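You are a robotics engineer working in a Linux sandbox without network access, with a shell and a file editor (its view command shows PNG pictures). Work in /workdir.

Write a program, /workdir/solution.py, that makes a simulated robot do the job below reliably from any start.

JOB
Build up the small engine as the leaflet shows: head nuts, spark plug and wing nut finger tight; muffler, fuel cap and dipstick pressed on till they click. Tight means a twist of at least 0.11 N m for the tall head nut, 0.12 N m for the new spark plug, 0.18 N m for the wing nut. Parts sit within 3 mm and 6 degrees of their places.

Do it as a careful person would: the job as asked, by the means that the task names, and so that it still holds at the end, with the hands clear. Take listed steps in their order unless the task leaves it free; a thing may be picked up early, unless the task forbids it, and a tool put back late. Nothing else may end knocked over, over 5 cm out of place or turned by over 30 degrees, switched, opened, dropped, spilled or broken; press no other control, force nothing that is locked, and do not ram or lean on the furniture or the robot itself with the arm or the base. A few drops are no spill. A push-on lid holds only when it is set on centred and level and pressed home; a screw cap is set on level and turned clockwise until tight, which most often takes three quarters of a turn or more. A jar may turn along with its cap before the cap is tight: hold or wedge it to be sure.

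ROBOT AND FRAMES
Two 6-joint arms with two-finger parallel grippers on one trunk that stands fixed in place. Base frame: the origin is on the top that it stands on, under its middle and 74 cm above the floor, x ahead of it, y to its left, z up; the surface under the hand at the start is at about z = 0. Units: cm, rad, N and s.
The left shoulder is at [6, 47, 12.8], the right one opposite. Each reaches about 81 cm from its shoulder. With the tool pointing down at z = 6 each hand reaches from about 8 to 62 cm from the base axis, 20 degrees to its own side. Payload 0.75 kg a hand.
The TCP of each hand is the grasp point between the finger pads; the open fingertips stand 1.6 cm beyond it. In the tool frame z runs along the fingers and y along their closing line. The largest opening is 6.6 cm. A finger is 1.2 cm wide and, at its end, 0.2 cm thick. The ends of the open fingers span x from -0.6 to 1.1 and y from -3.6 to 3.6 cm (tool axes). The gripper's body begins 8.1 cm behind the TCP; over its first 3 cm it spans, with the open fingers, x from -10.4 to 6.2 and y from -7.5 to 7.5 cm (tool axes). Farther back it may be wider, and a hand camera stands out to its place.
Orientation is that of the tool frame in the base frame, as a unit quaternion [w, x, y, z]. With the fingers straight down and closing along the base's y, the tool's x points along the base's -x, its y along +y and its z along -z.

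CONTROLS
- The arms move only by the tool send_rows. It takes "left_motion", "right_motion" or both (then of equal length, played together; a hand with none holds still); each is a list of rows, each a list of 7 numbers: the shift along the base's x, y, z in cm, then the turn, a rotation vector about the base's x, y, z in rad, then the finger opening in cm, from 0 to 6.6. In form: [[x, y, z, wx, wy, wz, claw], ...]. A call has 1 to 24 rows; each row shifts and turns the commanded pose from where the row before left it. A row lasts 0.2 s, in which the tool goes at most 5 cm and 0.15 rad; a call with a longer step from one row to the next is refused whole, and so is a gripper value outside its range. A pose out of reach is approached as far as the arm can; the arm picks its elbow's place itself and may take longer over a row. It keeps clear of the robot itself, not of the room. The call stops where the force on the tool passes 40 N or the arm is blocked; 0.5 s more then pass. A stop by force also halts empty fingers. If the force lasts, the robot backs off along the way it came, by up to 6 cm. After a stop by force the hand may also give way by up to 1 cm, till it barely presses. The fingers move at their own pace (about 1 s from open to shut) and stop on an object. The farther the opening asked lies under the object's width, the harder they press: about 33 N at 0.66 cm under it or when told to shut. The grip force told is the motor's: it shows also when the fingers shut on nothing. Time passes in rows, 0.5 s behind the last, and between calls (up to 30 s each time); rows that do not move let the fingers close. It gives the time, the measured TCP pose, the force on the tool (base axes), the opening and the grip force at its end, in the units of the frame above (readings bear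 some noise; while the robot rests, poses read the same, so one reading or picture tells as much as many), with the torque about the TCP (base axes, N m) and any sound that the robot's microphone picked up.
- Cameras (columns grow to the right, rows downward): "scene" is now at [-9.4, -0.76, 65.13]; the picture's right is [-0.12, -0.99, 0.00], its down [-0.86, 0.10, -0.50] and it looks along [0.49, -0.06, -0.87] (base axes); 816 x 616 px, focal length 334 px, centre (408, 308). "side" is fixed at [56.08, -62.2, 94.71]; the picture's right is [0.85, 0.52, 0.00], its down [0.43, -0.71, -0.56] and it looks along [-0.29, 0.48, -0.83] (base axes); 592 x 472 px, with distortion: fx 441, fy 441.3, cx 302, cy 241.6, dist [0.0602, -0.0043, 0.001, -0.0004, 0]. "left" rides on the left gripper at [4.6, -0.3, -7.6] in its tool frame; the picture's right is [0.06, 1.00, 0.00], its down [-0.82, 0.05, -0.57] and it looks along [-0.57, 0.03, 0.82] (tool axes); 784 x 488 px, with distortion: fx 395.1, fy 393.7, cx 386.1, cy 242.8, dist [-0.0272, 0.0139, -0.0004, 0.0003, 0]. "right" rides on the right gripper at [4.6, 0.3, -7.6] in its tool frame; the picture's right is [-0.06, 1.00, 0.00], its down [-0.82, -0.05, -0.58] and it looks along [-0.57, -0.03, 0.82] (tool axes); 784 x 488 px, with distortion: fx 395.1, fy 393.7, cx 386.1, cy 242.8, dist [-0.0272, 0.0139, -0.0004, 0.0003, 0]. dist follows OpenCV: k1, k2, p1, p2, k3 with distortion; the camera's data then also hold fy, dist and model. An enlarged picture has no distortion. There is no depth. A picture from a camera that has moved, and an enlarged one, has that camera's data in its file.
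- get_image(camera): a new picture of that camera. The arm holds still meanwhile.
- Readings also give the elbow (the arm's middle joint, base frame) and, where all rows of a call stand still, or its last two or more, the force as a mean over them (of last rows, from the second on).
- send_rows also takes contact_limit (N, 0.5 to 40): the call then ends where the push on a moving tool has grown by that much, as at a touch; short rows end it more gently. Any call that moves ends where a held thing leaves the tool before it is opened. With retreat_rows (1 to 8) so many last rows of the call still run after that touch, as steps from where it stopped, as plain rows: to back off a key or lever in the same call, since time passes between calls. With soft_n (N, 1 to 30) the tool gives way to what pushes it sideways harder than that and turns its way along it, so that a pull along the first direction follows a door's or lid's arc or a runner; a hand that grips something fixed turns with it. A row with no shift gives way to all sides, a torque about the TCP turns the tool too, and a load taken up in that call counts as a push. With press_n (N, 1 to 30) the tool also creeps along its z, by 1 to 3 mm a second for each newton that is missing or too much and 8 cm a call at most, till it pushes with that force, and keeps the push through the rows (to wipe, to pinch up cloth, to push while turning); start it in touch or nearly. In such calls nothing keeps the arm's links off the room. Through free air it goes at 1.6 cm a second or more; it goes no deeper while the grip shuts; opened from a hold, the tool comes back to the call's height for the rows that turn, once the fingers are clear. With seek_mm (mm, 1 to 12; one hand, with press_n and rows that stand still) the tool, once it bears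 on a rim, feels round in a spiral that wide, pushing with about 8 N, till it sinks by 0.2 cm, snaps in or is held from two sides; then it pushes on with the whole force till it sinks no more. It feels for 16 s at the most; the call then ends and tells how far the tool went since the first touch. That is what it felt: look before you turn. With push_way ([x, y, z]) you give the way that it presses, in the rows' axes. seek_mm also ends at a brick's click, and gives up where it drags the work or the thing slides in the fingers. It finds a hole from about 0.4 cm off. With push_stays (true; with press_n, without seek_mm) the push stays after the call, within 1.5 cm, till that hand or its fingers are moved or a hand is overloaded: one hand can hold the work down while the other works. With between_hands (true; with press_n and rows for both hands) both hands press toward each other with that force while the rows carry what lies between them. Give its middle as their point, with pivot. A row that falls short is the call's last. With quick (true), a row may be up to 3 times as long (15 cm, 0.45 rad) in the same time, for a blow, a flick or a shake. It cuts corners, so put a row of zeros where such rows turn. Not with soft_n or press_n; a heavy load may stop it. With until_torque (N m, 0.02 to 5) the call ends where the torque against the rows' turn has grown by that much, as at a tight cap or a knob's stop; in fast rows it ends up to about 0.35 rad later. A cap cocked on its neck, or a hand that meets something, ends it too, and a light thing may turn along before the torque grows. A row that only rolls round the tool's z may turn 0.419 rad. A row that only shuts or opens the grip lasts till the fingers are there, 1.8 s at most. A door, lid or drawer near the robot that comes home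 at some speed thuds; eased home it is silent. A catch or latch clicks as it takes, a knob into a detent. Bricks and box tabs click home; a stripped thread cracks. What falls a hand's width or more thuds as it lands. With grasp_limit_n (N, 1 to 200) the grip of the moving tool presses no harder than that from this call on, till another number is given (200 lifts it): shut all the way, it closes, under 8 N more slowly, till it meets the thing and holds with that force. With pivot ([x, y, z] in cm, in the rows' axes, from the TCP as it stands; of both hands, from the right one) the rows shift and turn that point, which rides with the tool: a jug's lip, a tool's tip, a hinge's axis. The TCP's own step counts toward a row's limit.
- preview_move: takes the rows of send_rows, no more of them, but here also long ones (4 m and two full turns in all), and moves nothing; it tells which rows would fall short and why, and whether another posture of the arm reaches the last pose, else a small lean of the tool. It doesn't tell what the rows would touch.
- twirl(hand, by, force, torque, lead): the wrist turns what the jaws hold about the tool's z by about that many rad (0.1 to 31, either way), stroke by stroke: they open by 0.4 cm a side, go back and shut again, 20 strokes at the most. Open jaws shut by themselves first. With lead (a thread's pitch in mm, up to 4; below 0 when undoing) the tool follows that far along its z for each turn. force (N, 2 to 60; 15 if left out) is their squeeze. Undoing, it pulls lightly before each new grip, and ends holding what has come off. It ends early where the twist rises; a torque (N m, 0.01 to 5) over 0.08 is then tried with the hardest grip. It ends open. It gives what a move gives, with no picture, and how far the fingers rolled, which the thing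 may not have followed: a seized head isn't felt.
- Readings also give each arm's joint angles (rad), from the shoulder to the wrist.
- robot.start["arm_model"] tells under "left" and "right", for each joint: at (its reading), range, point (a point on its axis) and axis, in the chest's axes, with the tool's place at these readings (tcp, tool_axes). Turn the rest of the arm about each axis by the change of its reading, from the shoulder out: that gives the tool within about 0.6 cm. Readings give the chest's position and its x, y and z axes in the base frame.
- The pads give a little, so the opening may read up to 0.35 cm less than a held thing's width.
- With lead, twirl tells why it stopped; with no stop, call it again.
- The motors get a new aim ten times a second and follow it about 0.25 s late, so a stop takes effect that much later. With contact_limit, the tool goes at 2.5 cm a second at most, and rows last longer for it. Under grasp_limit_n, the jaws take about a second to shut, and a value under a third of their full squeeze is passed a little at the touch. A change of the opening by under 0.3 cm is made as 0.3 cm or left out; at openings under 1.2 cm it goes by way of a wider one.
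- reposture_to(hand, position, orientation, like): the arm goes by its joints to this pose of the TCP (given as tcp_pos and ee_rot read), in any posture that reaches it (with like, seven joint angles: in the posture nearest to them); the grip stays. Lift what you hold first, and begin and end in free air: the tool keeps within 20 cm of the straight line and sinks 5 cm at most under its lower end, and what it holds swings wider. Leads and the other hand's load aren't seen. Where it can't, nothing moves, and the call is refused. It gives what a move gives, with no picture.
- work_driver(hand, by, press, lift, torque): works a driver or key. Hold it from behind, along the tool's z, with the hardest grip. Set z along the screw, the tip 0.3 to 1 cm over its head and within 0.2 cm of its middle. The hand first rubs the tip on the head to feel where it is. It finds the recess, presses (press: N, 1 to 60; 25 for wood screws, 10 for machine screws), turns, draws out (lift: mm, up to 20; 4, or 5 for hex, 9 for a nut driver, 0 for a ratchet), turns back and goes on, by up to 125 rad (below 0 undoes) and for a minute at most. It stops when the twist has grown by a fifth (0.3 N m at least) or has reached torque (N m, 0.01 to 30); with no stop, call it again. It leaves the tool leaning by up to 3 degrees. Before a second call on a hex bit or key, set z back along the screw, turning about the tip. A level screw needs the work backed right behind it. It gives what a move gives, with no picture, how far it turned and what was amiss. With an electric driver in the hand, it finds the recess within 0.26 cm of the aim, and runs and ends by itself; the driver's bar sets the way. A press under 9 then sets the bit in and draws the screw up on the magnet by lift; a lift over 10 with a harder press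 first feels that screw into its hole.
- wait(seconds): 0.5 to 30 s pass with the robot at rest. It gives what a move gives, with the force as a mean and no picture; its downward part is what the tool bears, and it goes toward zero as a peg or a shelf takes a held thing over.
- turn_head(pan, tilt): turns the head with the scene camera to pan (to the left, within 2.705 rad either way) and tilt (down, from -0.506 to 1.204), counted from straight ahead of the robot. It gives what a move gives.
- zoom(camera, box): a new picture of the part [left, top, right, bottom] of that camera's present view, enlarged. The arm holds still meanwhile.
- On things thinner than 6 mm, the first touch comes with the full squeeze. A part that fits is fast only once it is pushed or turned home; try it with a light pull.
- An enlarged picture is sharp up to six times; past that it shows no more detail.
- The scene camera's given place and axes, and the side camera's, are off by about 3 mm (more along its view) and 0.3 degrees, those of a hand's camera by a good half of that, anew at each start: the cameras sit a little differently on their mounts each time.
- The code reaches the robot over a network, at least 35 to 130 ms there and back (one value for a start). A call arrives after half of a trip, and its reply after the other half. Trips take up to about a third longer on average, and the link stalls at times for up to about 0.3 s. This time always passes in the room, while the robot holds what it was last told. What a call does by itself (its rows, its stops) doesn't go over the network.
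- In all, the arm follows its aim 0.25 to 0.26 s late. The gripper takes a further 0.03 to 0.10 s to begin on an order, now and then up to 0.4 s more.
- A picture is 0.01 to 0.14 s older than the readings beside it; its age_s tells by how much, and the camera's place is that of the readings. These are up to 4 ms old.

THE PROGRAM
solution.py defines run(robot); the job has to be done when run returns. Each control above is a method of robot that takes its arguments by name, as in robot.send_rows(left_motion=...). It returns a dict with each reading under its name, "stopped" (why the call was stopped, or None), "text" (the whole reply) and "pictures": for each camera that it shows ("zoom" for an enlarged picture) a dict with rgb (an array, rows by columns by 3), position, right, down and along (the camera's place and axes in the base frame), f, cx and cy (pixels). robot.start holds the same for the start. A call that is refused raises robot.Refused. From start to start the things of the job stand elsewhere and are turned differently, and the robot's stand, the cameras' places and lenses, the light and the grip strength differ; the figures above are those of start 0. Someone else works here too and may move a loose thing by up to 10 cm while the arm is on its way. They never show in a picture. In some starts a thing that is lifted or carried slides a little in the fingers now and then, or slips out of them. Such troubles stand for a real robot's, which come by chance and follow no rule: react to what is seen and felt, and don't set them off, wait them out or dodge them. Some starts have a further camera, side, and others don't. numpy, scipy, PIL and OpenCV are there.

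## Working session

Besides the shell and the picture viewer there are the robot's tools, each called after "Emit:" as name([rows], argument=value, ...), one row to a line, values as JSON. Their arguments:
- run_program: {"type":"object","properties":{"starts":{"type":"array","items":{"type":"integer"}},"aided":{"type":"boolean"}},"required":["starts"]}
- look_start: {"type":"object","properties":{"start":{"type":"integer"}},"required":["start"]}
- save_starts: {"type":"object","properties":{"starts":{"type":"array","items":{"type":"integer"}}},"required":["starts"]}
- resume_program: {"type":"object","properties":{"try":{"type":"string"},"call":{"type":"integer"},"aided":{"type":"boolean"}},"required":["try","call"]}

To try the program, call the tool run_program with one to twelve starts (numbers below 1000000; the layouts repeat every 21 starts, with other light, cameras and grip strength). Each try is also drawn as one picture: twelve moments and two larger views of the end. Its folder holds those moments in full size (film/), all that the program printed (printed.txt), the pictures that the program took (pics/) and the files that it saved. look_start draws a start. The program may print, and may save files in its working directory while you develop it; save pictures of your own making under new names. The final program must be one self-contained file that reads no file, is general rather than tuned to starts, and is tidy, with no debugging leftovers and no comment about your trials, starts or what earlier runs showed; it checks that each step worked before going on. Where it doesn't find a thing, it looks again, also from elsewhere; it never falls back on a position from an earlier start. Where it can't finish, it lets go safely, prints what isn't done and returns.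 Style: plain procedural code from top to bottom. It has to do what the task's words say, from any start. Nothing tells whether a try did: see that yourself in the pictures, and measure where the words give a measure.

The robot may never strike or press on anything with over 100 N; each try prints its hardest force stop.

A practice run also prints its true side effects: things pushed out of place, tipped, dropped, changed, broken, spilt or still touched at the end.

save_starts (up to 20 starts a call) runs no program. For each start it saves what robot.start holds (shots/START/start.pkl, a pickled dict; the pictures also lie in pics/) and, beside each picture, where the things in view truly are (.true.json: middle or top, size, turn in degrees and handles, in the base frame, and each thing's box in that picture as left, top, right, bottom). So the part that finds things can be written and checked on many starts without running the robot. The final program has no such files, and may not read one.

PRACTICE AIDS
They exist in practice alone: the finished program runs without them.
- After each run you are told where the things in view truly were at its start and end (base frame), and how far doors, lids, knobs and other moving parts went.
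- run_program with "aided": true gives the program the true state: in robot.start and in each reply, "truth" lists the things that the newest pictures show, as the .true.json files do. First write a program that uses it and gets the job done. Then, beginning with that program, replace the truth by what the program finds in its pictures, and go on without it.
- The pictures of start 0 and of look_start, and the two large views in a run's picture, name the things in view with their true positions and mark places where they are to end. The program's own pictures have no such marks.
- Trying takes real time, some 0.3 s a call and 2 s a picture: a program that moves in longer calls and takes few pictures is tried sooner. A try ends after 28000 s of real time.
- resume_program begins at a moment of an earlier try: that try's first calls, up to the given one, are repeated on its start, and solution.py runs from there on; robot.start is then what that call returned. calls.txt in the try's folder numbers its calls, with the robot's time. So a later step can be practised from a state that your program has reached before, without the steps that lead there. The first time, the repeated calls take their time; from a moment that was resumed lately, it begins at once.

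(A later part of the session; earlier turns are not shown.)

```bash
cd /workdir && cat src/e_vision.py src/f_things.py
```

```text
# ---------------------------------------------------------------- fitting shapes to pictures

RAY_STEPS = np.cumsum(np.r_[np.linspace(0.07, 0.45, 40), np.linspace(0.5, 1.0, 40)])


def make_view(picture, frame=None):
    """A picture with its camera; hulls and things list what may stand in the way."""
    if frame is None:
        axes = np.array([picture['right'], picture['down'], picture['along']]).T
        frame = pose(picture['position'], Rotation.from_matrix(axes).as_matrix())
    return SimpleNamespace(rgb=picture['rgb'], frame=frame, levels={}, hulls=[], things=[],
                           focal=np.array([picture['f'], picture.get('fy', picture['f'])]),
                           centre=np.array([picture['cx'], picture['cy']]) - 0.5,
                           dist=np.array(picture.get('dist', np.zeros(5)), float),
                           size=np.array(picture['rgb'].shape[1::-1]))


def project(view, points):
    local = place(inverse(view.frame), points)
    depth = np.maximum(local[..., 2], 1e-3)
    x, y = local[..., 0] / depth, local[..., 1] / depth
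    k1, k2, p1, p2, _ = view.dist
    r2 = np.minimum(x * x + y * y, 4.0)
    bend = 1 + k1 * r2 + k2 * r2 * r2
    return np.stack([x * bend + 2 * p1 * x * y + p2 * (r2 + 2 * x * x),
                     y * bend + p1 * (r2 + 2 * y * y) + 2 * p2 * x * y], -1) * view.focal + view.centre


def in_picture(view, pixels):
    return ((pixels > 4) & (pixels < view.size - 5)).all(-1)


def shows_in(view, corners):
    """Whether something with these corners may reach into the picture."""
    pixels = project(view, corners)
    return place(inverse(view.frame), corners)[:, 2].max() > 0 and (pixels.max(0) > 0).all() and (pixels.min(0) < view.size).all()


def pixels_per_cm(view, point):
    return view.focal[0] / max(place(inverse(view.frame), point)[2], 1.0)


def level_image(view, level):
    """The logarithm of the picture, halved in size so many times."""
    if level not in view.levels:
        view.levels[level] = cv2.pyrDown(level_image(view, level - 1)) if level else \
            cv2.GaussianBlur(np.log(view.rgb.astype(np.float32) + 16), (0, 0), 0.7)
    return view.levels[level]


def sample(image, pixels):
    flat = pixels.reshape(len(pixels), -1, 2).astype(np.float32)
    values = cv2.remap(image, flat, None, cv2.INTER_LINEAR, borderMode=cv2.BORDER_REPLICATE)
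    return values.reshape(pixels.shape[:-1] + image.shape[2:])


def hidden_by_shape(shape, frame, points, eye, margin=0.0):
    points, eye = place(inverse(frame), points), place(inverse(frame), eye)
    ways = unit(eye - points)
    ahead = np.einsum('ij,ij->i', shape.middle - points, ways)
    near = norm(points + ways * np.maximum(ahead, 0)[:, None] - shape.middle, axis=1) < shape.size + margin
    if not near.any():
        return near
    start = np.maximum(ahead[near] - shape.size, 0)[:, None]
    steps = np.minimum(start + RAY_STEPS[RAY_STEPS < 2 * shape.size], norm(eye - points[near], axis=1)[:, None])
    rays = points[near, None] + ways[near, None] * steps[..., None]
    near[near] = distance_to(shape, rays).min(1) < margin - 0.2 * shape.step
    return near


def hidden_by_hull(planes, points, eye):
    height, rate = points @ planes[:, :3].T + planes[:, 3], (eye - points) @ planes[:, :3].T
    cut = -height / np.where(np.abs(rate) < 1e-9, 1e-9, rate)
    return np.where(rate < 0, cut, 0).max(1).clip(0) < np.where(rate >= 0, cut, 1).min(1).clip(max=1)


def unhidden(view, points, margin=0.0):
    """Which of the points the view shows."""
    eye = view.frame[:3, 3]
    seen = in_picture(view, project(view, points))
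    for planes in view.hulls:
        seen[seen] = ~hidden_by_hull(planes - [0, 0, 0, margin], points[seen], eye)
    for shape, frame in view.things:
        seen[seen] = ~hidden_by_shape(shape, frame, points[seen], eye, margin)
    return seen


def own_edges(shape, frame, eye, most):
    """Edge samples, in the shape's frame, that the shape itself doesn't hide."""
    eye = place(inverse(frame), eye)
    grazed, real = contour(shape.flanks, eye)
    edges = np.vstack([shape.creases, grazed[real]])
    edges = edges[np.abs(distance_to(shape, edges[:, :3])) < 0.6 * shape.step]
    edges = edges[norm(np.cross(edges[:, 3:], unit(eye - edges[:, :3])), axis=1) > 0.25]
    edges = edges[np.linspace(0, len(edges) - 1, min(len(edges), most)).astype(int)]
    return edges[~hidden_by_shape(shape, np.eye(4), edges[:, :3], eye)]


def visible_edges(shape, frame, view, most=2500):
    edges = own_edges(shape, frame, view.frame[:3, 3], most)
    return edges[unhidden(view, place(frame, edges[:, :3]))]


def edge_pixels(view, frame, edges):
    """Where edge samples fall in the picture, and their normals there."""
    pixels = project(view, place(frame, edges[:, :3]))
    tangents = unit(project(view, place(frame, edges[:, :3] + 0.01 * edges[:, 3:])) - pixels)
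    return pixels, tangents[:, ::-1] * [-1, 1]


def seek_edges(view, pixels, normals, reach):
    """The offset along each normal to the likeliest edge within reach, and how sure that edge is."""
    level = int(np.clip(np.log2(reach / 4), 0, 3))
    pitch = max(reach / 6, 0.5)
    count = int(np.ceil(reach / pitch)) + 2
    offsets = np.arange(-count, count + 1) * pitch
    line = (pixels[:, None] + normals[:, None] * offsets[:, None]) / 2 ** level
    aside = 1.2 * (normals[:, ::-1] * [-1, 1])[:, None]
    image = level_image(view, level)
    before, middle, after = (sample(image, line + k * aside) for k in (-1, 0, 1))
    profile = before + middle + after
    slope = norm(profile[:, 2:] - profile[:, :-2], axis=-1) / (6 * pitch / 2 ** level)
    askew = norm(after - before, axis=-1)[:, 2:-2] / 2.4
    left, peak, right = slope[:, :-2], slope[:, 1:-1], slope[:, 2:]
    sure = (peak > left) * (peak >= right) * peak ** 2 / (peak ** 2 + 6 * askew ** 2 + 0.035 ** 2)
    merit = sure * peak ** 0.3 * np.exp(-(offsets[2:-2] / reach) ** 2)
    best = np.arange(len(pixels)), merit.argmax(1)
    fine = (left - right)[best] / np.minimum(2 * (left - 2 * peak + right)[best], -1e-9)
    return offsets[2:-2][best[1]] + pitch * fine.clip(-0.5, 0.5), sure[best]


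def freedom(pivot, shifts, turns, axes=np.eye(3)):
    """How uncertain a pose is: the spreads along and about three axes through a pivot."""
    twists = np.zeros((6, 6))
    twists[:3, :3], twists[3:, 3:] = axes * shifts, axes * turns
    return SimpleNamespace(pivot=np.array(pivot, float), twists=twists)


def moved(frame, free, amounts):
    twist = free.twists @ amounts
    return shifted(turned(frame, twist[3:], free.pivot), twist[:3])


def edge_rates(view, points, normals, free):
    """How many pixels each point moves along its normal for each of the freedoms."""
    base = project(view, points)
    gradient = np.stack([((project(view, points + 1e-3 * axis) - base) * normals).sum(1) * 1e3
                         for axis in np.eye(3)], 1)
    return np.c_[gradient, np.cross(points - free.pivot, gradient)] @ free.twists


def fit(shape, start, views, free, reaches, amounts=None, most=2500):
    """Fits a shape's pose to the edges in some views; each reach (cm) gives a finer round."""
    amounts = np.zeros(6) if amounts is None else np.array(amounts, float)
    information, score, count = np.eye(6), 0.0, 0
    for stage, reach in enumerate(reaches):
        frame = moved(start, free, amounts)
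        if stage in (0, len(reaches) // 2):
            samples = [(view, visible_edges(shape, frame, view, most)) for view in views]
        rows = []
        for view, edges in samples:
            if len(edges) >= 8:
                points = place(frame, edges[:, :3])
                scale = pixels_per_cm(view, np.median(points, 0))
                span = max(reach * scale, 1.6)
                pixels, normals = edge_pixels(view, frame, edges)
                offsets, sure = seek_edges(view, pixels, normals, span)
                noise = np.hypot(0.3, 0.008 * scale) * np.sqrt(1 + len(edges) / 60) + 0.1 * span
                rows.append(np.c_[edge_rates(view, points, normals, free), offsets, sure,
                                  np.tile([span, noise, np.hypot(0.8, 0.025 * scale)], (len(edges), 1))])
        if not rows:
            break
        rows = np.vstack(rows)
        rates, (offsets, sure, span, noise, tolerance) = rows[:, :6], rows[:, 6:].T
        change = np.zeros(6)
        for width in (0.7, 0.5, 0.35, 0.3):
            weights = sure / (1 + ((offsets - rates @ change) / (width * span)) ** 2) ** 2 / noise ** 2
            information = np.eye(6) + (rates.T * weights) @ rates
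            change = np.linalg.solve(information, (rates.T * weights) @ offsets - amounts)
        amounts += change
        score = np.mean(sure * np.exp(-0.5 * ((offsets - rates @ change) / tolerance) ** 2))
        count = len(rows)
    return SimpleNamespace(frame=moved(start, free, amounts), amounts=amounts, score=score, count=count,
                           free=free, information=information)


def direction_image(view, level):
    """The doubled angle of the edges in the picture, as complex numbers of length one at most."""
    if ('direction', level) not in view.levels:
        image = level_image(view, level)
        gradient = (cv2.Sobel(image, -1, 1, 0) + 1j * cv2.Sobel(image, -1, 0, 1)) / 8
        doubled = (gradient ** 2).sum(-1) / ((np.abs(gradient) ** 2).sum(-1) + 0.05 ** 2)
        view.levels['direction', level] = cv2.GaussianBlur(
            np.dstack([doubled.real, doubled.imag]), (0, 0), 0.8).view(np.complex64)[..., 0]
    return view.levels['direction', level]


def slide_scores(view, pixels, normals, level, reach):
    """How well edge samples match the picture for each shift up to reach (pixels of that level)."""
    image = direction_image(view, level)
    cells = np.round(pixels / 2 ** level).astype(int)
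    low, high = cells.min(0) - reach, cells.max(0) + reach + 1
    patch = cv2.warpAffine(image[..., None].view(np.float32), np.c_[np.eye(2), -low], tuple(high - low),
                           flags=cv2.INTER_NEAREST)
    stencil = np.zeros((*(high - low - 2 * reach)[::-1], 2), np.float32)
    doubled = (normals @ [1, 1j]) ** 2
    np.add.at(stencil, tuple((cells - low - reach).T[::-1]), np.c_[doubled.real, doubled.imag])
    return cv2.matchTemplate(patch, stencil, cv2.TM_CCORR) / len(pixels)


def best_shifts(scores, level, count):
    """The highest peaks of slide_scores, as (score, shift in pixels)."""
    rows, columns = np.nonzero(scores == cv2.dilate(scores, np.ones((3, 3))))
    order = np.argsort(-scores[rows, columns])[:count]
    return [(scores[rows[k], columns[k]], (np.array([columns[k], rows[k]]) - len(scores) // 2) * 2 ** level)
            for k in order]


def amounts_for_shift(view, point, free, shift):
    """The least unlikely change of pose that moves a point by a shift in the picture."""
    rates = edge_rates(view, np.array([point, point]), np.eye(2), free)
    return rates.T @ np.linalg.solve(rates @ rates.T + np.eye(2), shift)


def search(shape, starts, views, free, reach, tries=3, most=2500):
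    """Fits a shape that may be up to reach (cm) off one of some starting poses."""
    grain, guesses = np.clip(shape.size / 30, 0.04, 0.16), []
    for view in views:
        scale, peaks = pixels_per_cm(view, place(starts[0], shape.middle)), []
        level = int(np.clip(round(np.log2(grain * scale)), 0, 3))
        for start in starts:
            edges = visible_edges(shape, start, view, min(most, 1200))
            if len(edges) >= 8:
                scores = slide_scores(view, *edge_pixels(view, start, edges), level, int(reach * scale / 2 ** level) + 1)
                peaks += [(score, start, shift) for score, shift in best_shifts(scores, level, tries)]
        peaks = sorted(peaks, key=lambda peak: -peak[0])[:tries]
        guesses += [(start, amounts_for_shift(view, place(start, shape.middle), free, shift))
                    for score, start, shift in peaks if score >= 0.65 * peaks[0][0]]
    reaches = (grain * np.array([4, 3, 2, 1.4, 1, 0.7, 0.5])).clip(0.04)
    fits = [fit(shape, start, views, free, reaches, amounts, most) for start, amounts in guesses or [(starts[0], None)]]
    return max(fits, key=lambda result: result.score - 0.002 * result.amounts @ result.amounts)


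# ---------------------------------------------------------------- the engine (origin under its deck)

DECK = 16.0
STUDS = [(-3.0, 4.0), (3.6, -4.0), (3.0, 4.0), (-3.6, -4.0)]
SEATS = {'intake valve': (-1.6, -2.6, 1.34), 'exhaust valve': (1.6, -2.6, 1.14)}
NECK, OIL_TUBE, CARBURETTOR, SPIGOT = (1.2, 11.2), (-6.8, 7.0), (-3.0, -10.5), (6.6, -8.8)


def engine_solids():
    solids = [prism(oblong(-8.5, 8.5, -11.5, 13.5), 0, 0.5),
              prism(oblong(-5.0, 5.0, -6.5, 6.5, 1.0), 0.3, 9.1, edges=False),
              prism(oblong(-4.6, 4.6, -5.1, 5.1, 1.0), 8.5, DECK - 0.5, edges=False),
              prism(oblong(-4.7, 4.7, -5.2, 5.2, 1.0), DECK - 0.6, DECK),
              rod(2.34, DECK - 0.15, DECK + 1, (0, 1.3), hollow=True, edges=False),
              rod(2.32, DECK - 1, DECK, (0, 1.3))]
    solids += [prism(polygon(0.58, 6, (x, y)), 0.3, 1.06) for x in (-7.2, 7.2) for y in (-10.2, 12.2)]
    for x, y, radius in SEATS.values():
        solids += [lathe([(0, 9), (0.33, 9), (0.33, DECK - 1.2), (radius, DECK - 0.2), (radius, 17), (0, 17)],
                         (x, y), hollow=True, edges=False), ring(radius, DECK, (x, y))]
    for stud in STUDS[:2]:
        solids += [rod(0.6, DECK - 0.7, 17, stud, hollow=True, edges=False), ring(0.6, DECK, stud)]
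    solids += [lathe([(0, 15), (0.38, 15), (0.38, 19.1), (0.29, 19.23), (0, 19.23)], stud) for stud in STUDS]
    return solids + [
        prism(oblong(-4.9, 5.2, 7.4, 14.7, 1.0), 7.6, 14.4, edges=False),
        rod(1.54, 10, 15, NECK, hollow=True, edges=False),
        lathe([(1.54, 13.9), (1.84, 13.9), (1.84, 15.7), (1.54, 15.7)], NECK),
        lathe([(0.6, 4), (0.98, 4), (0.98, 13.5), (0.6, 13.5)], OIL_TUBE),
        lathe([(0, 8.6), (1.7, 8.6), (2.0, 10.45), (1.6, 10.75), (1.6, 14.8), (2.02, 14.8), (2.02, 15.0),
               (0.28, 15.0), (0.28, 20.1), (0.18, 20.2), (0, 20.2)], CARBURETTOR),
        pipe(1.2, (*CARBURETTOR, 12.6), (-3, -4, 12.6), edges=False),
        lathe([(0, 12.5), (1.34, 12.5), (1.34, 12.8), (0.86, 12.8), (0.86, 14.4), (0.76, 14.5), (0, 14.5)], SPIGOT),
        pipe(0.85, (*SPIGOT, 12.6), (*SPIGOT, 11.1), edges=False),
        pipe(0.85, (*SPIGOT, 11.1), (2.5, -4.5, 11.6), edges=False),
        pipe(5.4, (-7.05, 0, 6.4), (-4.85, 0, 6.4)),
        pipe(4.0, (-8.7, 0, 6.4), (-7, 0, 6.4), edges=False),
        pipe(0.6, (-7.7, -2.6, 11.5), (-7.7, -5.4, 9.5), edges=False),
        pipe(0.4, (5.6, 8, 7.9), (5.6, -6, 8.1), edges=False), pipe(0.4, (5.6, -6, 8.1), (-2, -10, 9.1), edges=False),
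        pipe(1.0, (4, 0, 6.4), (8.4, 0, 6.4), edges=False)]


# ---------------------------------------------------------------- the parts (origin at the foot, z up as fitted)

PLUG_HOLE = (0.0, -1.2)
HEAD_FOOT = DECK + 0.2
BOSS, PLUG_BOSS = 2.0, 3.0
STAND_TOP, RACK_TOP, RACK_HOLES = 1.2, 4.0, (-7.2, -2.4, 2.4, 7.2)


def valve_solids(radius):
    return [lathe([(0, 0), (0.2, 0), (0.29, 0.12), (0.29, 5.88), (radius, 6.8), (radius, 7), (0, 7)])]


def gasket_solids():
    holes = [(0.64, stud) for stud in STUDS] + [(2.35, (0, 1.3)), (2.0, (0, -1.4)), (1.27, (-1.6, -2.6)), (1.27, (1.6, -2.6))]
    return [prism(oblong(-4.7, 4.7, -5.2, 5.2, 1.0), 0, 0.2)] + \
        [solid for radius, at in holes for solid in (rod(radius, -1, 1, at, hollow=True, edges=False), ring(radius, 0.2, at))]


def head_solids():
    solids = [prism(oblong(-4.7, 4.7, -5.2, 5.2, 1.0), 0, 1.15)]
    for y in 0.9 * np.arange(-5.5, 6):
        spans = [(-1.55, 1.55)] if abs(y) > 3 else [(-4.55, -1.2), (1.2, 4.55)] if y < 0 else [(-4.55, 4.55)]
        solids += [prism(oblong(*span, y - 0.14, y + 0.14), 0.8, 2.4 if abs(y) > 3 else 2.9) for span in spans]
    for at, inner, outer, top in [*zip(STUDS, (0.63, 0.63, 0.47, 0.47), [1.08] * 4, [BOSS] * 4), (PLUG_HOLE, 0.71, 1.35, PLUG_BOSS)]:
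        solids += [rod(inner, -1, 4, at, hollow=True, edges=False), lathe([(inner, 0), (outer, 0), (outer, top), (inner, top)], at)]
    return solids


def wing_nut_solids():
    wing = np.array([(0.7, 0.24), (1.09, 0.24), (1.77, 1.24), (1.6, 2.0), (0.9, 1.9), (0.7, 0.85)])
    return [lathe([(0.32, 0), (0.74, 0), (0.74, 0.92), (0.32, 0.92)])] + \
        [prism(wing * [side, 1], -0.175, 0.175, pose(rotation=about_x(90 * DEG))) for side in (-1, 1)]


SOLIDS = {
    'engine': engine_solids(),
    'intake valve': valve_solids(1.2),
    'exhaust valve': valve_solids(1.0),
    'dowel sleeve': [lathe([(0.44, 0), (0.5, 0), (0.6, 0.4), (0.6, 1.0), (0.5, 1.4), (0.44, 1.4)])],
    'gasket': gasket_solids(),
    'head': head_solids(),
    'head nut': [rod(1.05, 0, 0.25), prism(polygon(0.866, 6), 0.1, 2.8), rod(0.43, -1, 4, hollow=True, edges=False),
                 ring(0.43, 2.8), ring(0.43, 0)],
    'spark plug': [lathe([(0, 0), (0.6, 0), (0.69, 0.12), (0.69, 1.4), (0, 1.4)]), prism(polygon(1.205, 6), 1.33, 2.66),
                   lathe([(0, 2.5), (0.62, 2.5), (0.6, 6.02), (0.33, 6.3), (0.31, 7.0), (0.21, 7.2), (0, 7.2)])],
    'pan': [lathe([(0.32, 0), (2.9, 0), (2.9, 1.3), (2.75, 1.3), (2.75, 0.2), (0.32, 0.2)])],
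    'element': [lathe([(1.4, 0), (2.55, 0), (2.55, 3.6), (1.4, 3.6)]), ring(2.53, 0.38), ring(2.53, 3.22)],
    'lid': [lathe([(2.7, 0), (2.9, 0), (2.9, 0.9), (2.76, 1.2), (0.34, 1.2), (0.34, 1.0), (2.7, 1.0)])],
    'wing nut': wing_nut_solids(),
    'strainer': [lathe([(0, 0), (1.2, 0), (1.33, 0.25), (1.33, 3.0), (1.7, 3.0), (1.7, 3.2), (1.12, 3.2), (1.12, 0.3), (0, 0.3)])],
    'fuel cap': [lathe([(1.9, 0), (2.35, 0), (2.35, 1.75), (0, 2.0), (0, 1.3), (1.9, 1.3)])],
    'dipstick': [lathe([(0, 0), (0.19, 0), (0.19, 6.3), (0.58, 6.8), (0.58, 7.7), (1.15, 7.7), (1.15, 9.67), (0.86, 10), (0, 10)])],
    'muffler': [lathe([(1.0, 0), (1.34, 0), (1.34, 1.9), (2.09, 2.7), (2.09, 4.4), (2.17, 4.6), (2.09, 4.8), (2.09, 6.8),
                       (1.59, 7.5), (0, 7.5), (0, 1.8), (1.0, 1.8)])],
    'rack': [prism(oblong(-2.8, 2.8, -10, 10), 0, RACK_TOP)] + [ring(0.35, RACK_TOP, (0, y)) for y in RACK_HOLES],
    'leaflet': [prism([(0, 0), (19, 0), (15, 26.4)], -21, 21, pose(rotation=about_x(90 * DEG)))],
    'stand': [prism(oblong(-4.8, 4.8, y - 0.42, y + 0.42), 0, STAND_TOP) for y in (-1.8, 2.55)] + [prism(oblong(-0.8, 0.8, -1.8, 2.5), 0, 0.6)],
}


@lru_cache(None)
def shape_of(name):
    """The fine shape, for the pictures."""
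    size = max(np.ptp(solid_box(solid), axis=0).max() for solid in SOLIDS[name])
    return build(SOLIDS[name], np.clip(size / 40, 0.1, 0.3), max(min(size / 100, 0.15), size / 170, 0.05), 0.3)


@lru_cache(None)
def bulk_of(name):
    """The coarse shape, for keeping clear."""
    return build(SOLIDS[name], 0.8, 0.2 if name in KINDS else 0.3, 5.0 if name == 'engine' else 3.0)


def kind(seats, entry, let_go, grips, rests, perches=(), folds=0, spread=0.8, squeeze=200, stop=0.0, thread=None, top=None):
    """What the job needs to know of a kind of part.

    seats: its places on the engine. entry: how high above the seat it first meets the engine.
    let_go: the heights at which it may be let go, the best first.
    rests: the tilts and spins at which it may be set down. perches: others at which it may be found.
    folds: its symmetry, 0 if round. spread: how far the fingers open to let go. squeeze: the hardest grip that it bears.
    stop: how high it stays until it is screwed down along its thread, or pressed home on its top.
    """
    return SimpleNamespace(seats=[pose(seat) for seat in seats], entry=entry, let_go=let_go, grips=grips, rests=rests,
                           poses=[*rests, *perches], folds=folds, spread=spread, squeeze=squeeze, stop=stop, thread=thread, top=top)


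def grip(at, width, depth, cost=0.0, closing=(0, 1, 0), sink=0.0):
    """A place on a part (or a height on its axis) that is held so far beyond the TCP.

    Dear grips only serve to shift the part. In a narrow gap, the fingers sink further once they are nearly shut.
    """
    return SimpleNamespace(at=np.array(at if np.ndim(at) else UP * at, float), width=width, depth=depth, cost=cost,
                           closing=closing, sink=sink)


def thread(pitch, twist, hold, shut=0.0, play=0.0):
    """A thread's pitch, the twist (N m) to which it is tightened, and the grip for turning.

    Fingers that push against wings only shut so far, and have some play before they meet them.
    """
    return SimpleNamespace(pitch=pitch, twist=twist, hold=hold, shut=shut, play=play)


DEAR, CROSSWISE = 1.0, (1, 0, 0)
UPRIGHT, LYING, UPSIDE_DOWN = (0, 0), (90, 0), (180, 0)


def valve_kind(name, lean, radius):
    grips = [grip(3.7, 0.58, 1.25), grip(4.8, 0.58, 1.25, 0.8), grip(1.8, 0.58, 1.25, DEAR), grip(6.85, 2 * radius, 1.2, DEAR)]
    return kind([(*SEATS[name][:2], DECK - 7)], 6.0, [4.4, 4.9, 3.5], grips, [(lean, 0)], [UPSIDE_DOWN], spread=2 * radius, top=7.0)


KINDS = {  # in the leaflet's order
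    'intake valve': valve_kind('intake valve', 82.3, 1.2),
    'exhaust valve': valve_kind('exhaust valve', 84.0, 1.0),
    'dowel sleeve': kind([(*stud, DECK - 0.7) for stud in STUDS[:2]], 3.93, [0.4, 0.9, 1.6],
                         [grip(0.85, 1.2, 1.25), grip(0.7, 1.4, 1.25, DEAR, UP)], [UPRIGHT, LYING]),
    'gasket': kind([(0, 0, DECK)], 3.23, [0.35, 0.9],
                   [grip((0, 4.42, 0.1), 1.55, 1.3), grip((0, -4.3, 0.1), 1.8, 1.3)] +
                   [grip((x, 1.15, 0.1), 2.35, 1.3, 0, CROSSWISE) for x in (-3.52, 3.52)],
                   [UPRIGHT], folds=1, spread=0.6, squeeze=15),
    'head': kind([(0, 0, HEAD_FOOT)], 3.03, [0.0], [grip((0, -0.08, 2.75), 4.94, 1.35, sink=0.45)], [UPRIGHT], folds=1, spread=0.1),
    'head nut': kind([(*stud, HEAD_FOOT + BOSS) for stud in STUDS], 1.03, [0.45],
                     [grip(1.9, 1.73, 1.15), grip(1.4, 2.8, 1.15, DEAR, UP)], [UPRIGHT, (97, 0)], [UPSIDE_DOWN],
                     folds=6, stop=0.75, thread=thread(0.125, 0.2, grip(1.9, 1.73, 0.85))),
    'spark plug': kind([(*PLUG_HOLE, HEAD_FOOT + PLUG_BOSS - 1.25)], 1.25, [0.3], [grip(2.1, 2.3, 1.05)], [LYING], [UPRIGHT],
                       folds=6, stop=0.51, thread=thread(0.125, 0.22, grip(2.05, 2.42, 1.0))),
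    'pan': kind([(*CARBURETTOR, 15.0)], 5.2, [0.0], [grip(0.8, 5.8, 1.1)], [UPRIGHT]),
    'element': kind([(*CARBURETTOR, 15.3)], 4.9, [0.0], [grip(3.2, 5.1, 1.0)], [UPRIGHT], [LYING], squeeze=15),
    'lid': kind([(*CARBURETTOR, 18.0)], 1.3, [0.0], [grip(0.65, 5.8, 1.2)], [UPRIGHT]),
    'wing nut': kind([(*CARBURETTOR, 19.2)], 1.0, [0.45],
                     [grip(1.25, 3.54, 1.15, 0, CROSSWISE), grip((0, 0.45, 0.46), 0.92, 1.25, DEAR, UP),
                      grip((1.27, 0, 1.55), 0.9, 1.15, DEAR + 0.5, CROSSWISE)], [UPRIGHT, (90, 20), (90, -20), (117, 0)], [LYING],
                     folds=2, stop=0.6, thread=thread(0.1, 0.28, grip(1.25, 3.6, 0.85), 1.65, 0.6)),
    'strainer': kind([(*NECK, 12.7)], 3.0, [0.5, 1.0], [grip(3.1, 3.4, 1.2)], [UPRIGHT, (97, 0)], [UPSIDE_DOWN], squeeze=15),
    'fuel cap': kind([(*NECK, 14.5)], 1.2, [0.4], [grip(1.1, 4.7, 1.0)], [UPRIGHT], stop=0.4, top=2.0),
    'dipstick': kind([(*OIL_TUBE, 5.8)], 7.7, [0.5], [grip(8.8, 2.3, 0.9)], [(83, 0)], stop=0.25, top=10.0),
    'muffler': kind([(*SPIGOT, 12.8)], 1.7, [0.5], [grip(3.7, 4.18, 0.8), grip(5.7, 4.18, 0.8, 0.1)],
                    [UPRIGHT, LYING], [UPSIDE_DOWN], stop=0.25, top=7.5),
}

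TINTS = {  # how much brighter and redder than the table (logarithms)
    'intake valve': (-0.4, 0.05), 'exhaust valve': (-1.0, 0.36), 'dowel sleeve': (-0.52, 0.27), 'gasket': (-1.0, 0.95),
    'head': (-0.47, 0), 'head nut': (-1.0, 0), 'spark plug': (-0.2, 0), 'pan': (-1.05, 0), 'element': (-0.7, 0.65),
    'lid': (-0.65, 0.82), 'wing nut': (-0.4, 0.1), 'strainer': (-0.37, 0), 'fuel cap': (-1.2, 0.03),
    'dipstick': (-0.4, 0.5), 'muffler': (-0.58, 0.07), 'rack': (-0.41, 0.4)}
RACK_FEET = {'spark plug': 2.75, 'dipstick': 0.3}
```

```bash
cd /workdir && cat src/g_world.py src/h_motion.py
```

```text
# ---------------------------------------------------------------- what is known of the robot and the room

class Trouble(Exception):
    """Something didn't go as planned."""


def ask(control, **arguments):
    reply = getattr(world.robot, control)(**arguments)
    if 'time_s' in reply:
        world.reading, world.clicked = reply, world.clicked or 'snap' in str(reply.get('heard'))
    return reply


def read_tool(hand):
    return pose(world.reading[hand + '_tcp_pos'], Rotation.from_quat(np.roll(world.reading[hand + '_ee_rot'], -1)).as_matrix())


def read_joints(hand, read):
    return backward(hand, shifted(read, stand_error(hand)))


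def joints_now(hand):
    return read_joints(hand, read_tool(hand)) + joint_errors(hand)


def tool_now(hand):
    return forward(hand, joints_now(hand))


def width_now(hand):
    return world.reading[hand + '_gripper_width']


def engine_pose(errors):
    return pose(errors[:3], about_z(errors[3]))


def camera_pose(camera, read, errors):
    """Where a camera truly is when its pose reads so."""
    errors = errors[FIRST_ERROR[camera]:]
    if camera in HANDS:
        mount = world.arms[camera].mount
        tool = forward(camera, read_joints(camera, read @ inverse(mount)) + errors[:6])
        read, errors = shifted(tool, errors[6:9] - stand_error(camera)) @ mount, errors[9:]
    return read @ pose(errors[:3], turn(errors[3:6]))


def sighting_misfit(sighting, errors):
    expected = inverse(camera_pose(sighting.camera, sighting.read, errors)) @ engine_pose(errors)
    change = inverse(sighting.seen) @ expected
    return sighting.weight @ np.r_[place(change, UP * DECK) - UP * DECK, turn_vector(change[:3, :3])]


def calibrate():
    """Finds the errors of the readings that best explain all sightings of the engine."""
    for _ in range(2):
        normal, pull = np.diag(ERROR_SPREADS ** -2), -world.errors / ERROR_SPREADS ** 2
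        for sighting in world.sightings:
            first = FIRST_ERROR[sighting.camera]
            used = np.r_[:4, first:first + (15 if sighting.camera in HANDS else 6)]
            misfit = sighting_misfit(sighting, world.errors)
            if sighting.rates is None or len(world.sightings) < 12:
                sighting.rates = np.array([(sighting_misfit(sighting, world.errors + 1e-5 * step) - misfit) / 1e-5
                                           for step in np.eye(len(pull))[used]])
            trust = 1 / (1 + sighting.settled * (misfit @ misfit) / 30)
            normal[np.ix_(used, used)] += trust * sighting.rates @ sighting.rates.T
            pull[used] -= trust * sighting.rates @ misfit
        world.errors = world.errors + np.linalg.solve(normal, pull)
    world.engine = engine_pose(world.errors)


def things(without=()):
    """The name and pose of everything that stands about or is held."""
    found = [('engine', world.engine), *world.furniture.items()]
    for part in world.parts:
        if part.frame is not None and not any(part is left_out for left_out in without):
            found.append((part.name, tool_now(part.hand) @ part.in_hand if part.hand else part.frame))
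    return found


def lens_view(camera, frame):
    """What a camera would show from a pose, without the picture."""
    return SimpleNamespace(**{**vars(world.lenses[camera]), 'frame': frame, 'hulls': [], 'things': []})


def hide_behind_robot(view, camera, postures):
    """Tells a view what of the robot stands in its way; of a camera's own arm, only the fingers do."""
    pieces = [(corners, 0.3) for corners in POST_CORNERS[1:]]
    for hand, joints in postures.items():
        elbow, wrist, tool = arm_links(hand, joints)
        corners = [place(tool, piece) for piece in hand_pieces(width_now(hand))]
        corners += [link_corners(elbow, wrist, 3.2), link_corners(SHOULDER[hand], elbow, 4.5)]
        pieces += [(piece, 0.12) for piece in corners[:6]] + [(piece, 0.3) for piece in corners[6:] if hand != camera]
    view.hulls = [hull_planes(corners, margin) for corners, margin in pieces if shows_in(view, corners)]
    return view


def look(camera, at=None, half=12.0):
    """A new view, enlarged round a point if one is given."""
    if at is None:
        picture = ask('get_image', camera=camera)['pictures'][camera]
    else:
        whole = lens_view(camera, tool_now(camera) @ world.arms[camera].mount if camera in HANDS else world.lenses[camera].frame)
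        size = whole.size / np.clip(whole.size[1] / (2 * half * pixels_per_cm(whole, at)), 1.2, 6)
        corner = np.clip(project(whole, at) - size / 2, 0, whole.size - size)
        picture = ask('zoom', camera=camera, box=[int(v) for v in (*corner, *(corner + size))])['pictures']['zoom']
    view = make_view(picture)
    view.camera, view.read = camera, view.frame
    view.frame = camera_pose(camera, view.read, world.errors)
    return hide_behind_robot(view, camera, {hand: joints_now(hand) for hand in HANDS})


def hide_behind(views, without=(), engine=True):
    """Tells the views which things may stand in the way of the one sought."""
    for view in views:
        view.things = [(bulk_of(name), frame) for name, frame in things(without)[not engine:]
                       if shows_in(view, box_corners(shape_of(name), frame))]
    return views


def fit_engine(view, reach):
    """The engine as a view shows it, if it does; it may be so far from where it is thought to be."""
    hide_behind([view], engine=False)
    free = freedom(place(world.engine, UP * DECK), [0.6 * reach] * 3, [reach * (0.025 if view.camera in HANDS else 0.008)] * 3)
    starts = [turned(world.engine, view.frame[:3, 2] * angle, free.pivot) for angle in np.arange(-int(reach / 2), int(reach / 2) + 1) * 0.04]
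    result = search(shape_of('engine'), starts, [view], free, reach) if reach > 0.5 else \
        fit(shape_of('engine'), world.engine, [view], free, [0.3, 0.2, 0.15, 0.1, 0.07, 0.05])
    return result if result.score > 0.38 and result.count > 120 else None


def sight_engine(view, reach=0.25):
    """Learns from a view of the engine, and gives the engine's pose as that view shows it."""
    result = fit_engine(view, reach)
    if result is None:
        return None
    spread = np.kron(np.eye(2), result.frame[:3, :3].T) @ result.free.twists
    doubt = spread @ np.linalg.inv(result.information - 0.999 * np.eye(6)) @ spread.T + np.diag([0.02] * 3 + [0.1 * DEG] * 3) ** 2
    seen = inverse(view.frame) @ result.frame
    world.sightings.append(SimpleNamespace(camera=view.camera, read=view.read, seen=seen, rates=None, settled=reach <= 0.5,
                                           weight=np.linalg.cholesky(np.linalg.inv(doubt)).T))
    calibrate()
    view.frame = camera_pose(view.camera, view.read, world.errors)
    return view.frame @ seen


# ---------------------------------------------------------------- keeping clear

JOINT_LOW = np.array([-2.9, -1.6, 0.42, -2.6, 0.22, -3.0])
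JOINT_HIGH = np.array([2.9, 1.19, 3.02, 2.6, 2.14, 3.0])
REST_POSTURE = np.array([0, -0.75, 1.95, 0, 1.85, 0])
FAR = 5.0


def in_range(joints):
    return ((joints > JOINT_LOW) & (joints < JOINT_HIGH)).all(-1)


def room_around(centres, radii, obstacles):
    """The least distance of each set of balls (sets, balls, 3) from the robot's posts and the obstacles."""
    x, y, z = np.moveaxis(centres, -1, 0)
    room, low, high = np.full(z.shape, FAR), centres.min((0, 1)), centres.max((0, 1))
    for (px, py), half, top in POSTS:
        if (low[:2] - half - FAR < (px, py)).all() and (high[:2] + half + FAR > (px, py)).all():
            dx, dy = np.abs(x - px), np.abs(y - py)
            room = np.minimum(room, np.maximum(np.max([dx, dy, (dx + dy) / np.sqrt(2)], 0) - half, z - top))
    for name, frame in obstacles:
        bulk = bulk_of(name)
        corners = box_corners(bulk, frame)
        first, last = corners.min(0), corners.max(0)
        if (first < high).all() and (last > low).all():
            near = (z < last[2]) & (x > first[0]) & (x < last[0]) & (y > first[1]) & (y < last[1])
            distance = distance_to(bulk, place(inverse(frame), centres[near]))
            room[near] = np.minimum(room[near], np.where(distance < bulk.margin - 1e-3, distance, FAR))
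    return (room - radii).min(1)


def arm_room(hand, joints, opening, obstacles):
    """How far the hand and the forearm stay from the obstacles in each of some postures."""
    elbow, wrist, tool = arm_links(hand, joints)
    balls = hand_balls(opening)
    forearm = wrist[:, None] + (elbow - wrist)[:, None] * np.linspace(0, 0.6, 6)[:, None]
    return np.minimum(room_around(place(tool, balls[:, :3]), balls[:, 3], obstacles), room_around(forearm, 3.5, obstacles) * 2)


def over_table(tools, opening):
    """The height of the hand's lowest point."""
    balls = hand_balls(opening)
    return (tools[..., 2, :3] @ balls[:, :3].T - balls[:, 3]).min(-1) + tools[..., 2, 3] + 0.05


def outer_points(name, frames):
    points = bulk_of(name).creases[:, :3]
    return place(frames, points[::1 + len(points) // 150])


def held_by(hand):
    return next((part for part in world.parts if part.hand == hand), None)


def path_room(hand, path):
    """How far the arm and its load stay from everything else in each of some postures."""
    part, tools = held_by(hand), forward(hand, path)
    opening, obstacles = world.arms[hand].opening if part is None else width_now(hand), things([part])
    rooms = [arm_room(hand, path, opening, obstacles), over_table(tools, opening) + 0.1]
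    if part is not None:
        points = outer_points(part.name, tools @ part.in_hand)
        rooms += [room_around(points, 0.0, obstacles), points[..., 2].min(1) + 0.1]
    return np.min(rooms, 0)


# ---------------------------------------------------------------- moving

def dead_band(hand, joints):
    """The middle and half width of the band by which each joint trails its aim, from weight and friction."""
    elbow, wrist, tool = arm_links(hand, joints)
    outward = np.array([np.cos(joints[0]), np.sin(joints[0]), 0])
    elbow, wrist, tip = (np.array([elbow, wrist, tool[:3, 3]]) - SHOULDER[hand]) @ outward
    shoulder_load, elbow_load = 0.081 * elbow + 0.084 * wrist + 0.03 * tip, 0.084 * wrist + 0.03 * tip - 0.114 * elbow
    return (1e-3 * np.array([0, -2.7 * shoulder_load, -3.2 * elbow_load, 0, -0.5, 0]),
            1e-3 * np.array([4.5, max(2.0 * abs(shoulder_load), 4), 2.1 * abs(elbow_load), 3.3, 1.5, 3.5]))


def aim_for(hand, joints, ways=0):
    middle, half = dead_band(hand, joints)
    return joints - joint_errors(hand) + middle + ways * half + world.arms[hand].bias


def set_aim(hand, aim):
    """Sends the arm to an aim close by. Unlike rows, this leaves no doubt about where the aim is."""
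    target = shifted(forward(hand, aim), -stand_error(hand))
    reply = ask('reposture_to', hand=hand, position=target[:3, 3].tolist(), like=world.reading[hand + '_joint angles'],
                orientation=np.roll(Rotation.from_matrix(target[:3, :3]).as_quat(), 1).tolist())
    world.arms[hand].aim = aim
    return not reply['stopped']


def retake(hand):
    """Sets the aim, which is unknown after a stop, to where the arm stands."""
    arm = world.arms[hand]
    arm.aim, arm.bias = joints_now(hand) - joint_errors(hand), np.zeros(6)
    with suppress(world.robot.Refused):
        set_aim(hand, aim_for(hand, joints_now(hand)))


def rows_through(hand, aims, opening):
    """Rows that lead the aim through these joint angles, each with the aim at its end."""
    rows, last = [], world.arms[hand].aim
    for aim in aims:
        step = difference(forward(hand, last), forward(hand, aim))
        count = int(max(norm(step[:3]) / 4.7, norm(step[3:]) / 0.143)) + 1
        ends = np.linspace(last, aim, count + 1)
        tools = forward(hand, ends)
        rows += [([*difference(a, b).tolist(), float(opening)], end) for a, b, end in zip(tools, tools[1:], ends[1:])]
        last = aim
    return rows


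def aims_along(hand, path):
    """The aims for a path of true joint angles, leading every joint by its friction."""
    anchor, ways, aims = joints_now(hand), np.zeros(6), []
    for joints in path:
        moving = np.abs(joints - anchor) > 7e-4
        ways, anchor = np.where(moving, np.sign(joints - anchor), ways), np.where(moving, joints, anchor)
        aims.append(aim_for(hand, joints, ways))
    return aims


def note_lag(hand, joints):
    """Learns by how much the arm fell short of a posture in free air."""
    arm, lag = world.arms[hand], np.clip(joints - joints_now(hand), -0.02, 0.02)
    arm.bias = np.clip(arm.bias + lag * np.clip(np.abs(lag) * 100, 0.3, 0.9), -0.03, 0.03)


def play(hand, path, free=True, **limits):
    """Moves through true joint angles, a row each; tells if it got through."""
    arm = world.arms[hand]
    rows = rows_through(hand, aims_along(hand, path), arm.opening)
    for first in range(0, len(rows), 24):
        batch = rows[first:first + 24]
        reply = ask('send_rows', **{hand + '_motion': [row for row, _ in batch]}, **limits)
        arm.aim = batch[-1][1]
        if reply['stopped'] or any('out of reach' in key for key in reply):
            retake(hand)
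            return False
    if free:
        note_lag(hand, path[-1])
    return True


def set_fingers(hand, opening, **limits):
    world.arms[hand].opening = float(np.clip(opening, 0, 6.6))
    ask('send_rows', **{hand + '_motion': [[0.0] * 6 + [world.arms[hand].opening]] * 2}, **limits)


def line(start, end, count):
    step = difference(start, end)
    return np.array([pose(start[:3, 3] + share * step[:3], turn(share * step[3:]) @ start[:3, :3])
                     for share in np.arange(1, count + 1) / count])


def glide(hand, target, pace=1.0, free=True, **limits):
    """Moves the tool along a straight line, by so many cm a row."""
    start = tool_now(hand)
    step = difference(start, target)
    path = backward(hand, line(start, target, int(max(norm(step[:3]), 15 * norm(step[3:])) / pace) + 1))
    if np.abs(np.diff(np.vstack([joints_now(hand), path]), axis=0)).max() > 0.6:
        raise Trouble('the wrist is at its limit')
    return play(hand, path, free, **limits)


def settle(hand, target, tolerance=0.05, point=(0, 0, 0)):
    """Corrects the pose till a point of the tool is within tolerance of its place, or just clear of what lies under it."""
    arm, bias = world.arms[hand], world.arms[hand].bias
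    if np.abs(backward(hand, target) - joints_now(hand)).max() > 0.1 and not glide(hand, target):
        raise Trouble('the arm was held up')
    for _ in range(7):
        now = tool_now(hand)
        miss = place(now, point) - place(target, point)
        if miss[2] > 0 and world.reading[hand + '_ft_force'][2] > 13:
            target, arm.bias = shifted(target, UP * (miss[2] + 0.03)), bias
        elif norm(miss) < tolerance and norm(difference(now, target)[3:]) < 0.012:
            break
        joints = backward(hand, target)
        if not set_aim(hand, aims_along(hand, [joints])[0]):
            retake(hand)
            raise Trouble('the arm was held up')
        note_lag(hand, joints)


def raised(hand, joints, height):
    """The posture with the hand that much higher. As far as the reach asks, the wrist is drawn in and the hand leans out."""
    _, wrist, tool = arm_links(hand, joints)
    offset = wrist + UP * height - SHOULDER[hand]
    widest = np.sqrt(max(max(57.0, norm(wrist - SHOULDER[hand])) ** 2 - offset[2] ** 2, 1))
    outward, excess = unit(offset * [1, 1, 0]), max(norm(offset[:2]) - widest, 0)
    leaning = turned(tool, np.cross(outward, UP) * min(excess / HAND, 0.15) * (tool[2, 2] < -0.9), wrist)
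    return np.clip(backward(hand, shifted(leaning, UP * height - outward * excess)), JOINT_LOW, JOINT_HIGH)


def rows_along(hand, corners):
    """Postures, a row each, along a path with corners; slow near its ends and corners."""
    path = []
    for start, end in zip(corners, corners[1:]):
        tools = forward(hand, np.linspace(start, end, 7))
        steps = np.array([difference(a, b) for a, b in zip(tools, tools[1:])])
        count = int(6 * max(norm(steps[:, :3], axis=1).max() / 3.6, norm(steps[:, 3:], axis=1).max() / 0.115)) + 2
        speeds = np.r_[0.5, np.ones(count - 2), 0.4]
        path += list(start + (np.cumsum(speeds) / speeds.sum())[:, None] * (end - start)) * bool(np.abs(end - start).max() > 1e-6)
    return np.array(path or corners[-1:])


def stops_near(hand, joints):
    """Postures by which the hand may leave a tight place."""
    tool = forward(hand, joints)
    inward = unit(SHOULDER[hand] - tool[:3, 3]) * [5, 5, 0]
    back, drawn = backward(hand, np.array([backed(tool, 4), shifted(tool, inward + UP * 5)])).clip(JOINT_LOW, JOINT_HIGH)
    lifted = [raised(hand, base, height) for base in (joints, back, drawn) for height in (4, 9, 16, 26)]
    return [back, drawn] + lifted + [base + swing * np.eye(6)[0] for base in lifted[1::8] for swing in (-0.25, 0.25)]


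def free_way(hand, start, goal):
    """The corners of the shortest way that keeps clear of everything."""
    stops = np.array([start, goal, REST_POSTURE, *stops_near(hand, start), *stops_near(hand, goal)])
    places, end_rooms = forward(hand, stops)[:, :3, 3], path_room(hand, stops[:2])
    lengths = 2 + np.maximum(norm(places - places[:, None], axis=-1) / 3.6, norm(stops - stops[:, None], axis=-1) / 0.115)
    safe = {}
    while True:
        before, route = dijkstra(lengths, indices=1, return_predecessors=True)[1], [0]
        while route[-1] != 1:
            route.append(before[route[-1]])
        legs = {tuple(sorted(leg)) for leg in zip(route, route[1:])}
        if legs <= set(safe):
            break
        for a, b in legs - set(safe):
            path = np.linspace(stops[a], stops[b], int(2 * lengths[a, b]))
            room, from_ends = path_room(hand, path), norm(forward(hand, path)[:, None, :3, 3] - places[:2], axis=-1)
            wanted = np.minimum(end_rooms - 0.2 + 0.2 * from_ends, 1.8).min(1)
            safe[a, b] = (room > np.minimum(wanted - 0.3, 0.5)).all()
            lengths[a, b] = lengths[b, a] = lengths[a, b] + 20 * (wanted - room).clip(0).max() + 500 * (not safe[a, b])
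    if not all(safe[leg] for leg in legs):
        raise Trouble('there is no free way')
    return stops[route]


def travel(hand, goal):
    if not play(hand, rows_along(hand, free_way(hand, joints_now(hand), goal))):
        raise Trouble('the arm was held up')


def park(hand, watching=False):
    """Takes an arm out of the way, with its camera on the engine if it is to watch."""
    posture = REST_POSTURE + watching * np.array([heading(world.engine[:3, 3] - SHOULDER[hand]), 0, 0, 0, -0.5, 0])
    if np.abs(joints_now(hand) - posture).max() > 0.1:
        world.arms[hand].opening = 6.6
        travel(hand, posture)


def clears_base(hand, path, opening):
    """Whether the robot lets the hand come as near to the arm's own base as in these postures, with a little to spare."""
    tools = forward(hand, path)
    inward = (SHOULDER[hand] - tools[:, :3, 3]) * [1, 1, 0]
    if norm(inward, axis=1).min() > 30:
        return True
    closer = [aim_for(hand, joints) for joints in backward(hand, shifted(tools, 0.5 * unit(inward)))]
    tools = forward(hand, np.vstack([np.linspace(world.arms[hand].aim, raised(hand, closer[0], 20), 6), closer]))
    rows = [[*difference(a, b).tolist(), min(opening + 0.5, 6.6)] for a, b in zip(tools, tools[1:])]
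    return 'fall short' not in ask('preview_move', **{hand + '_motion': rows})['text']
```

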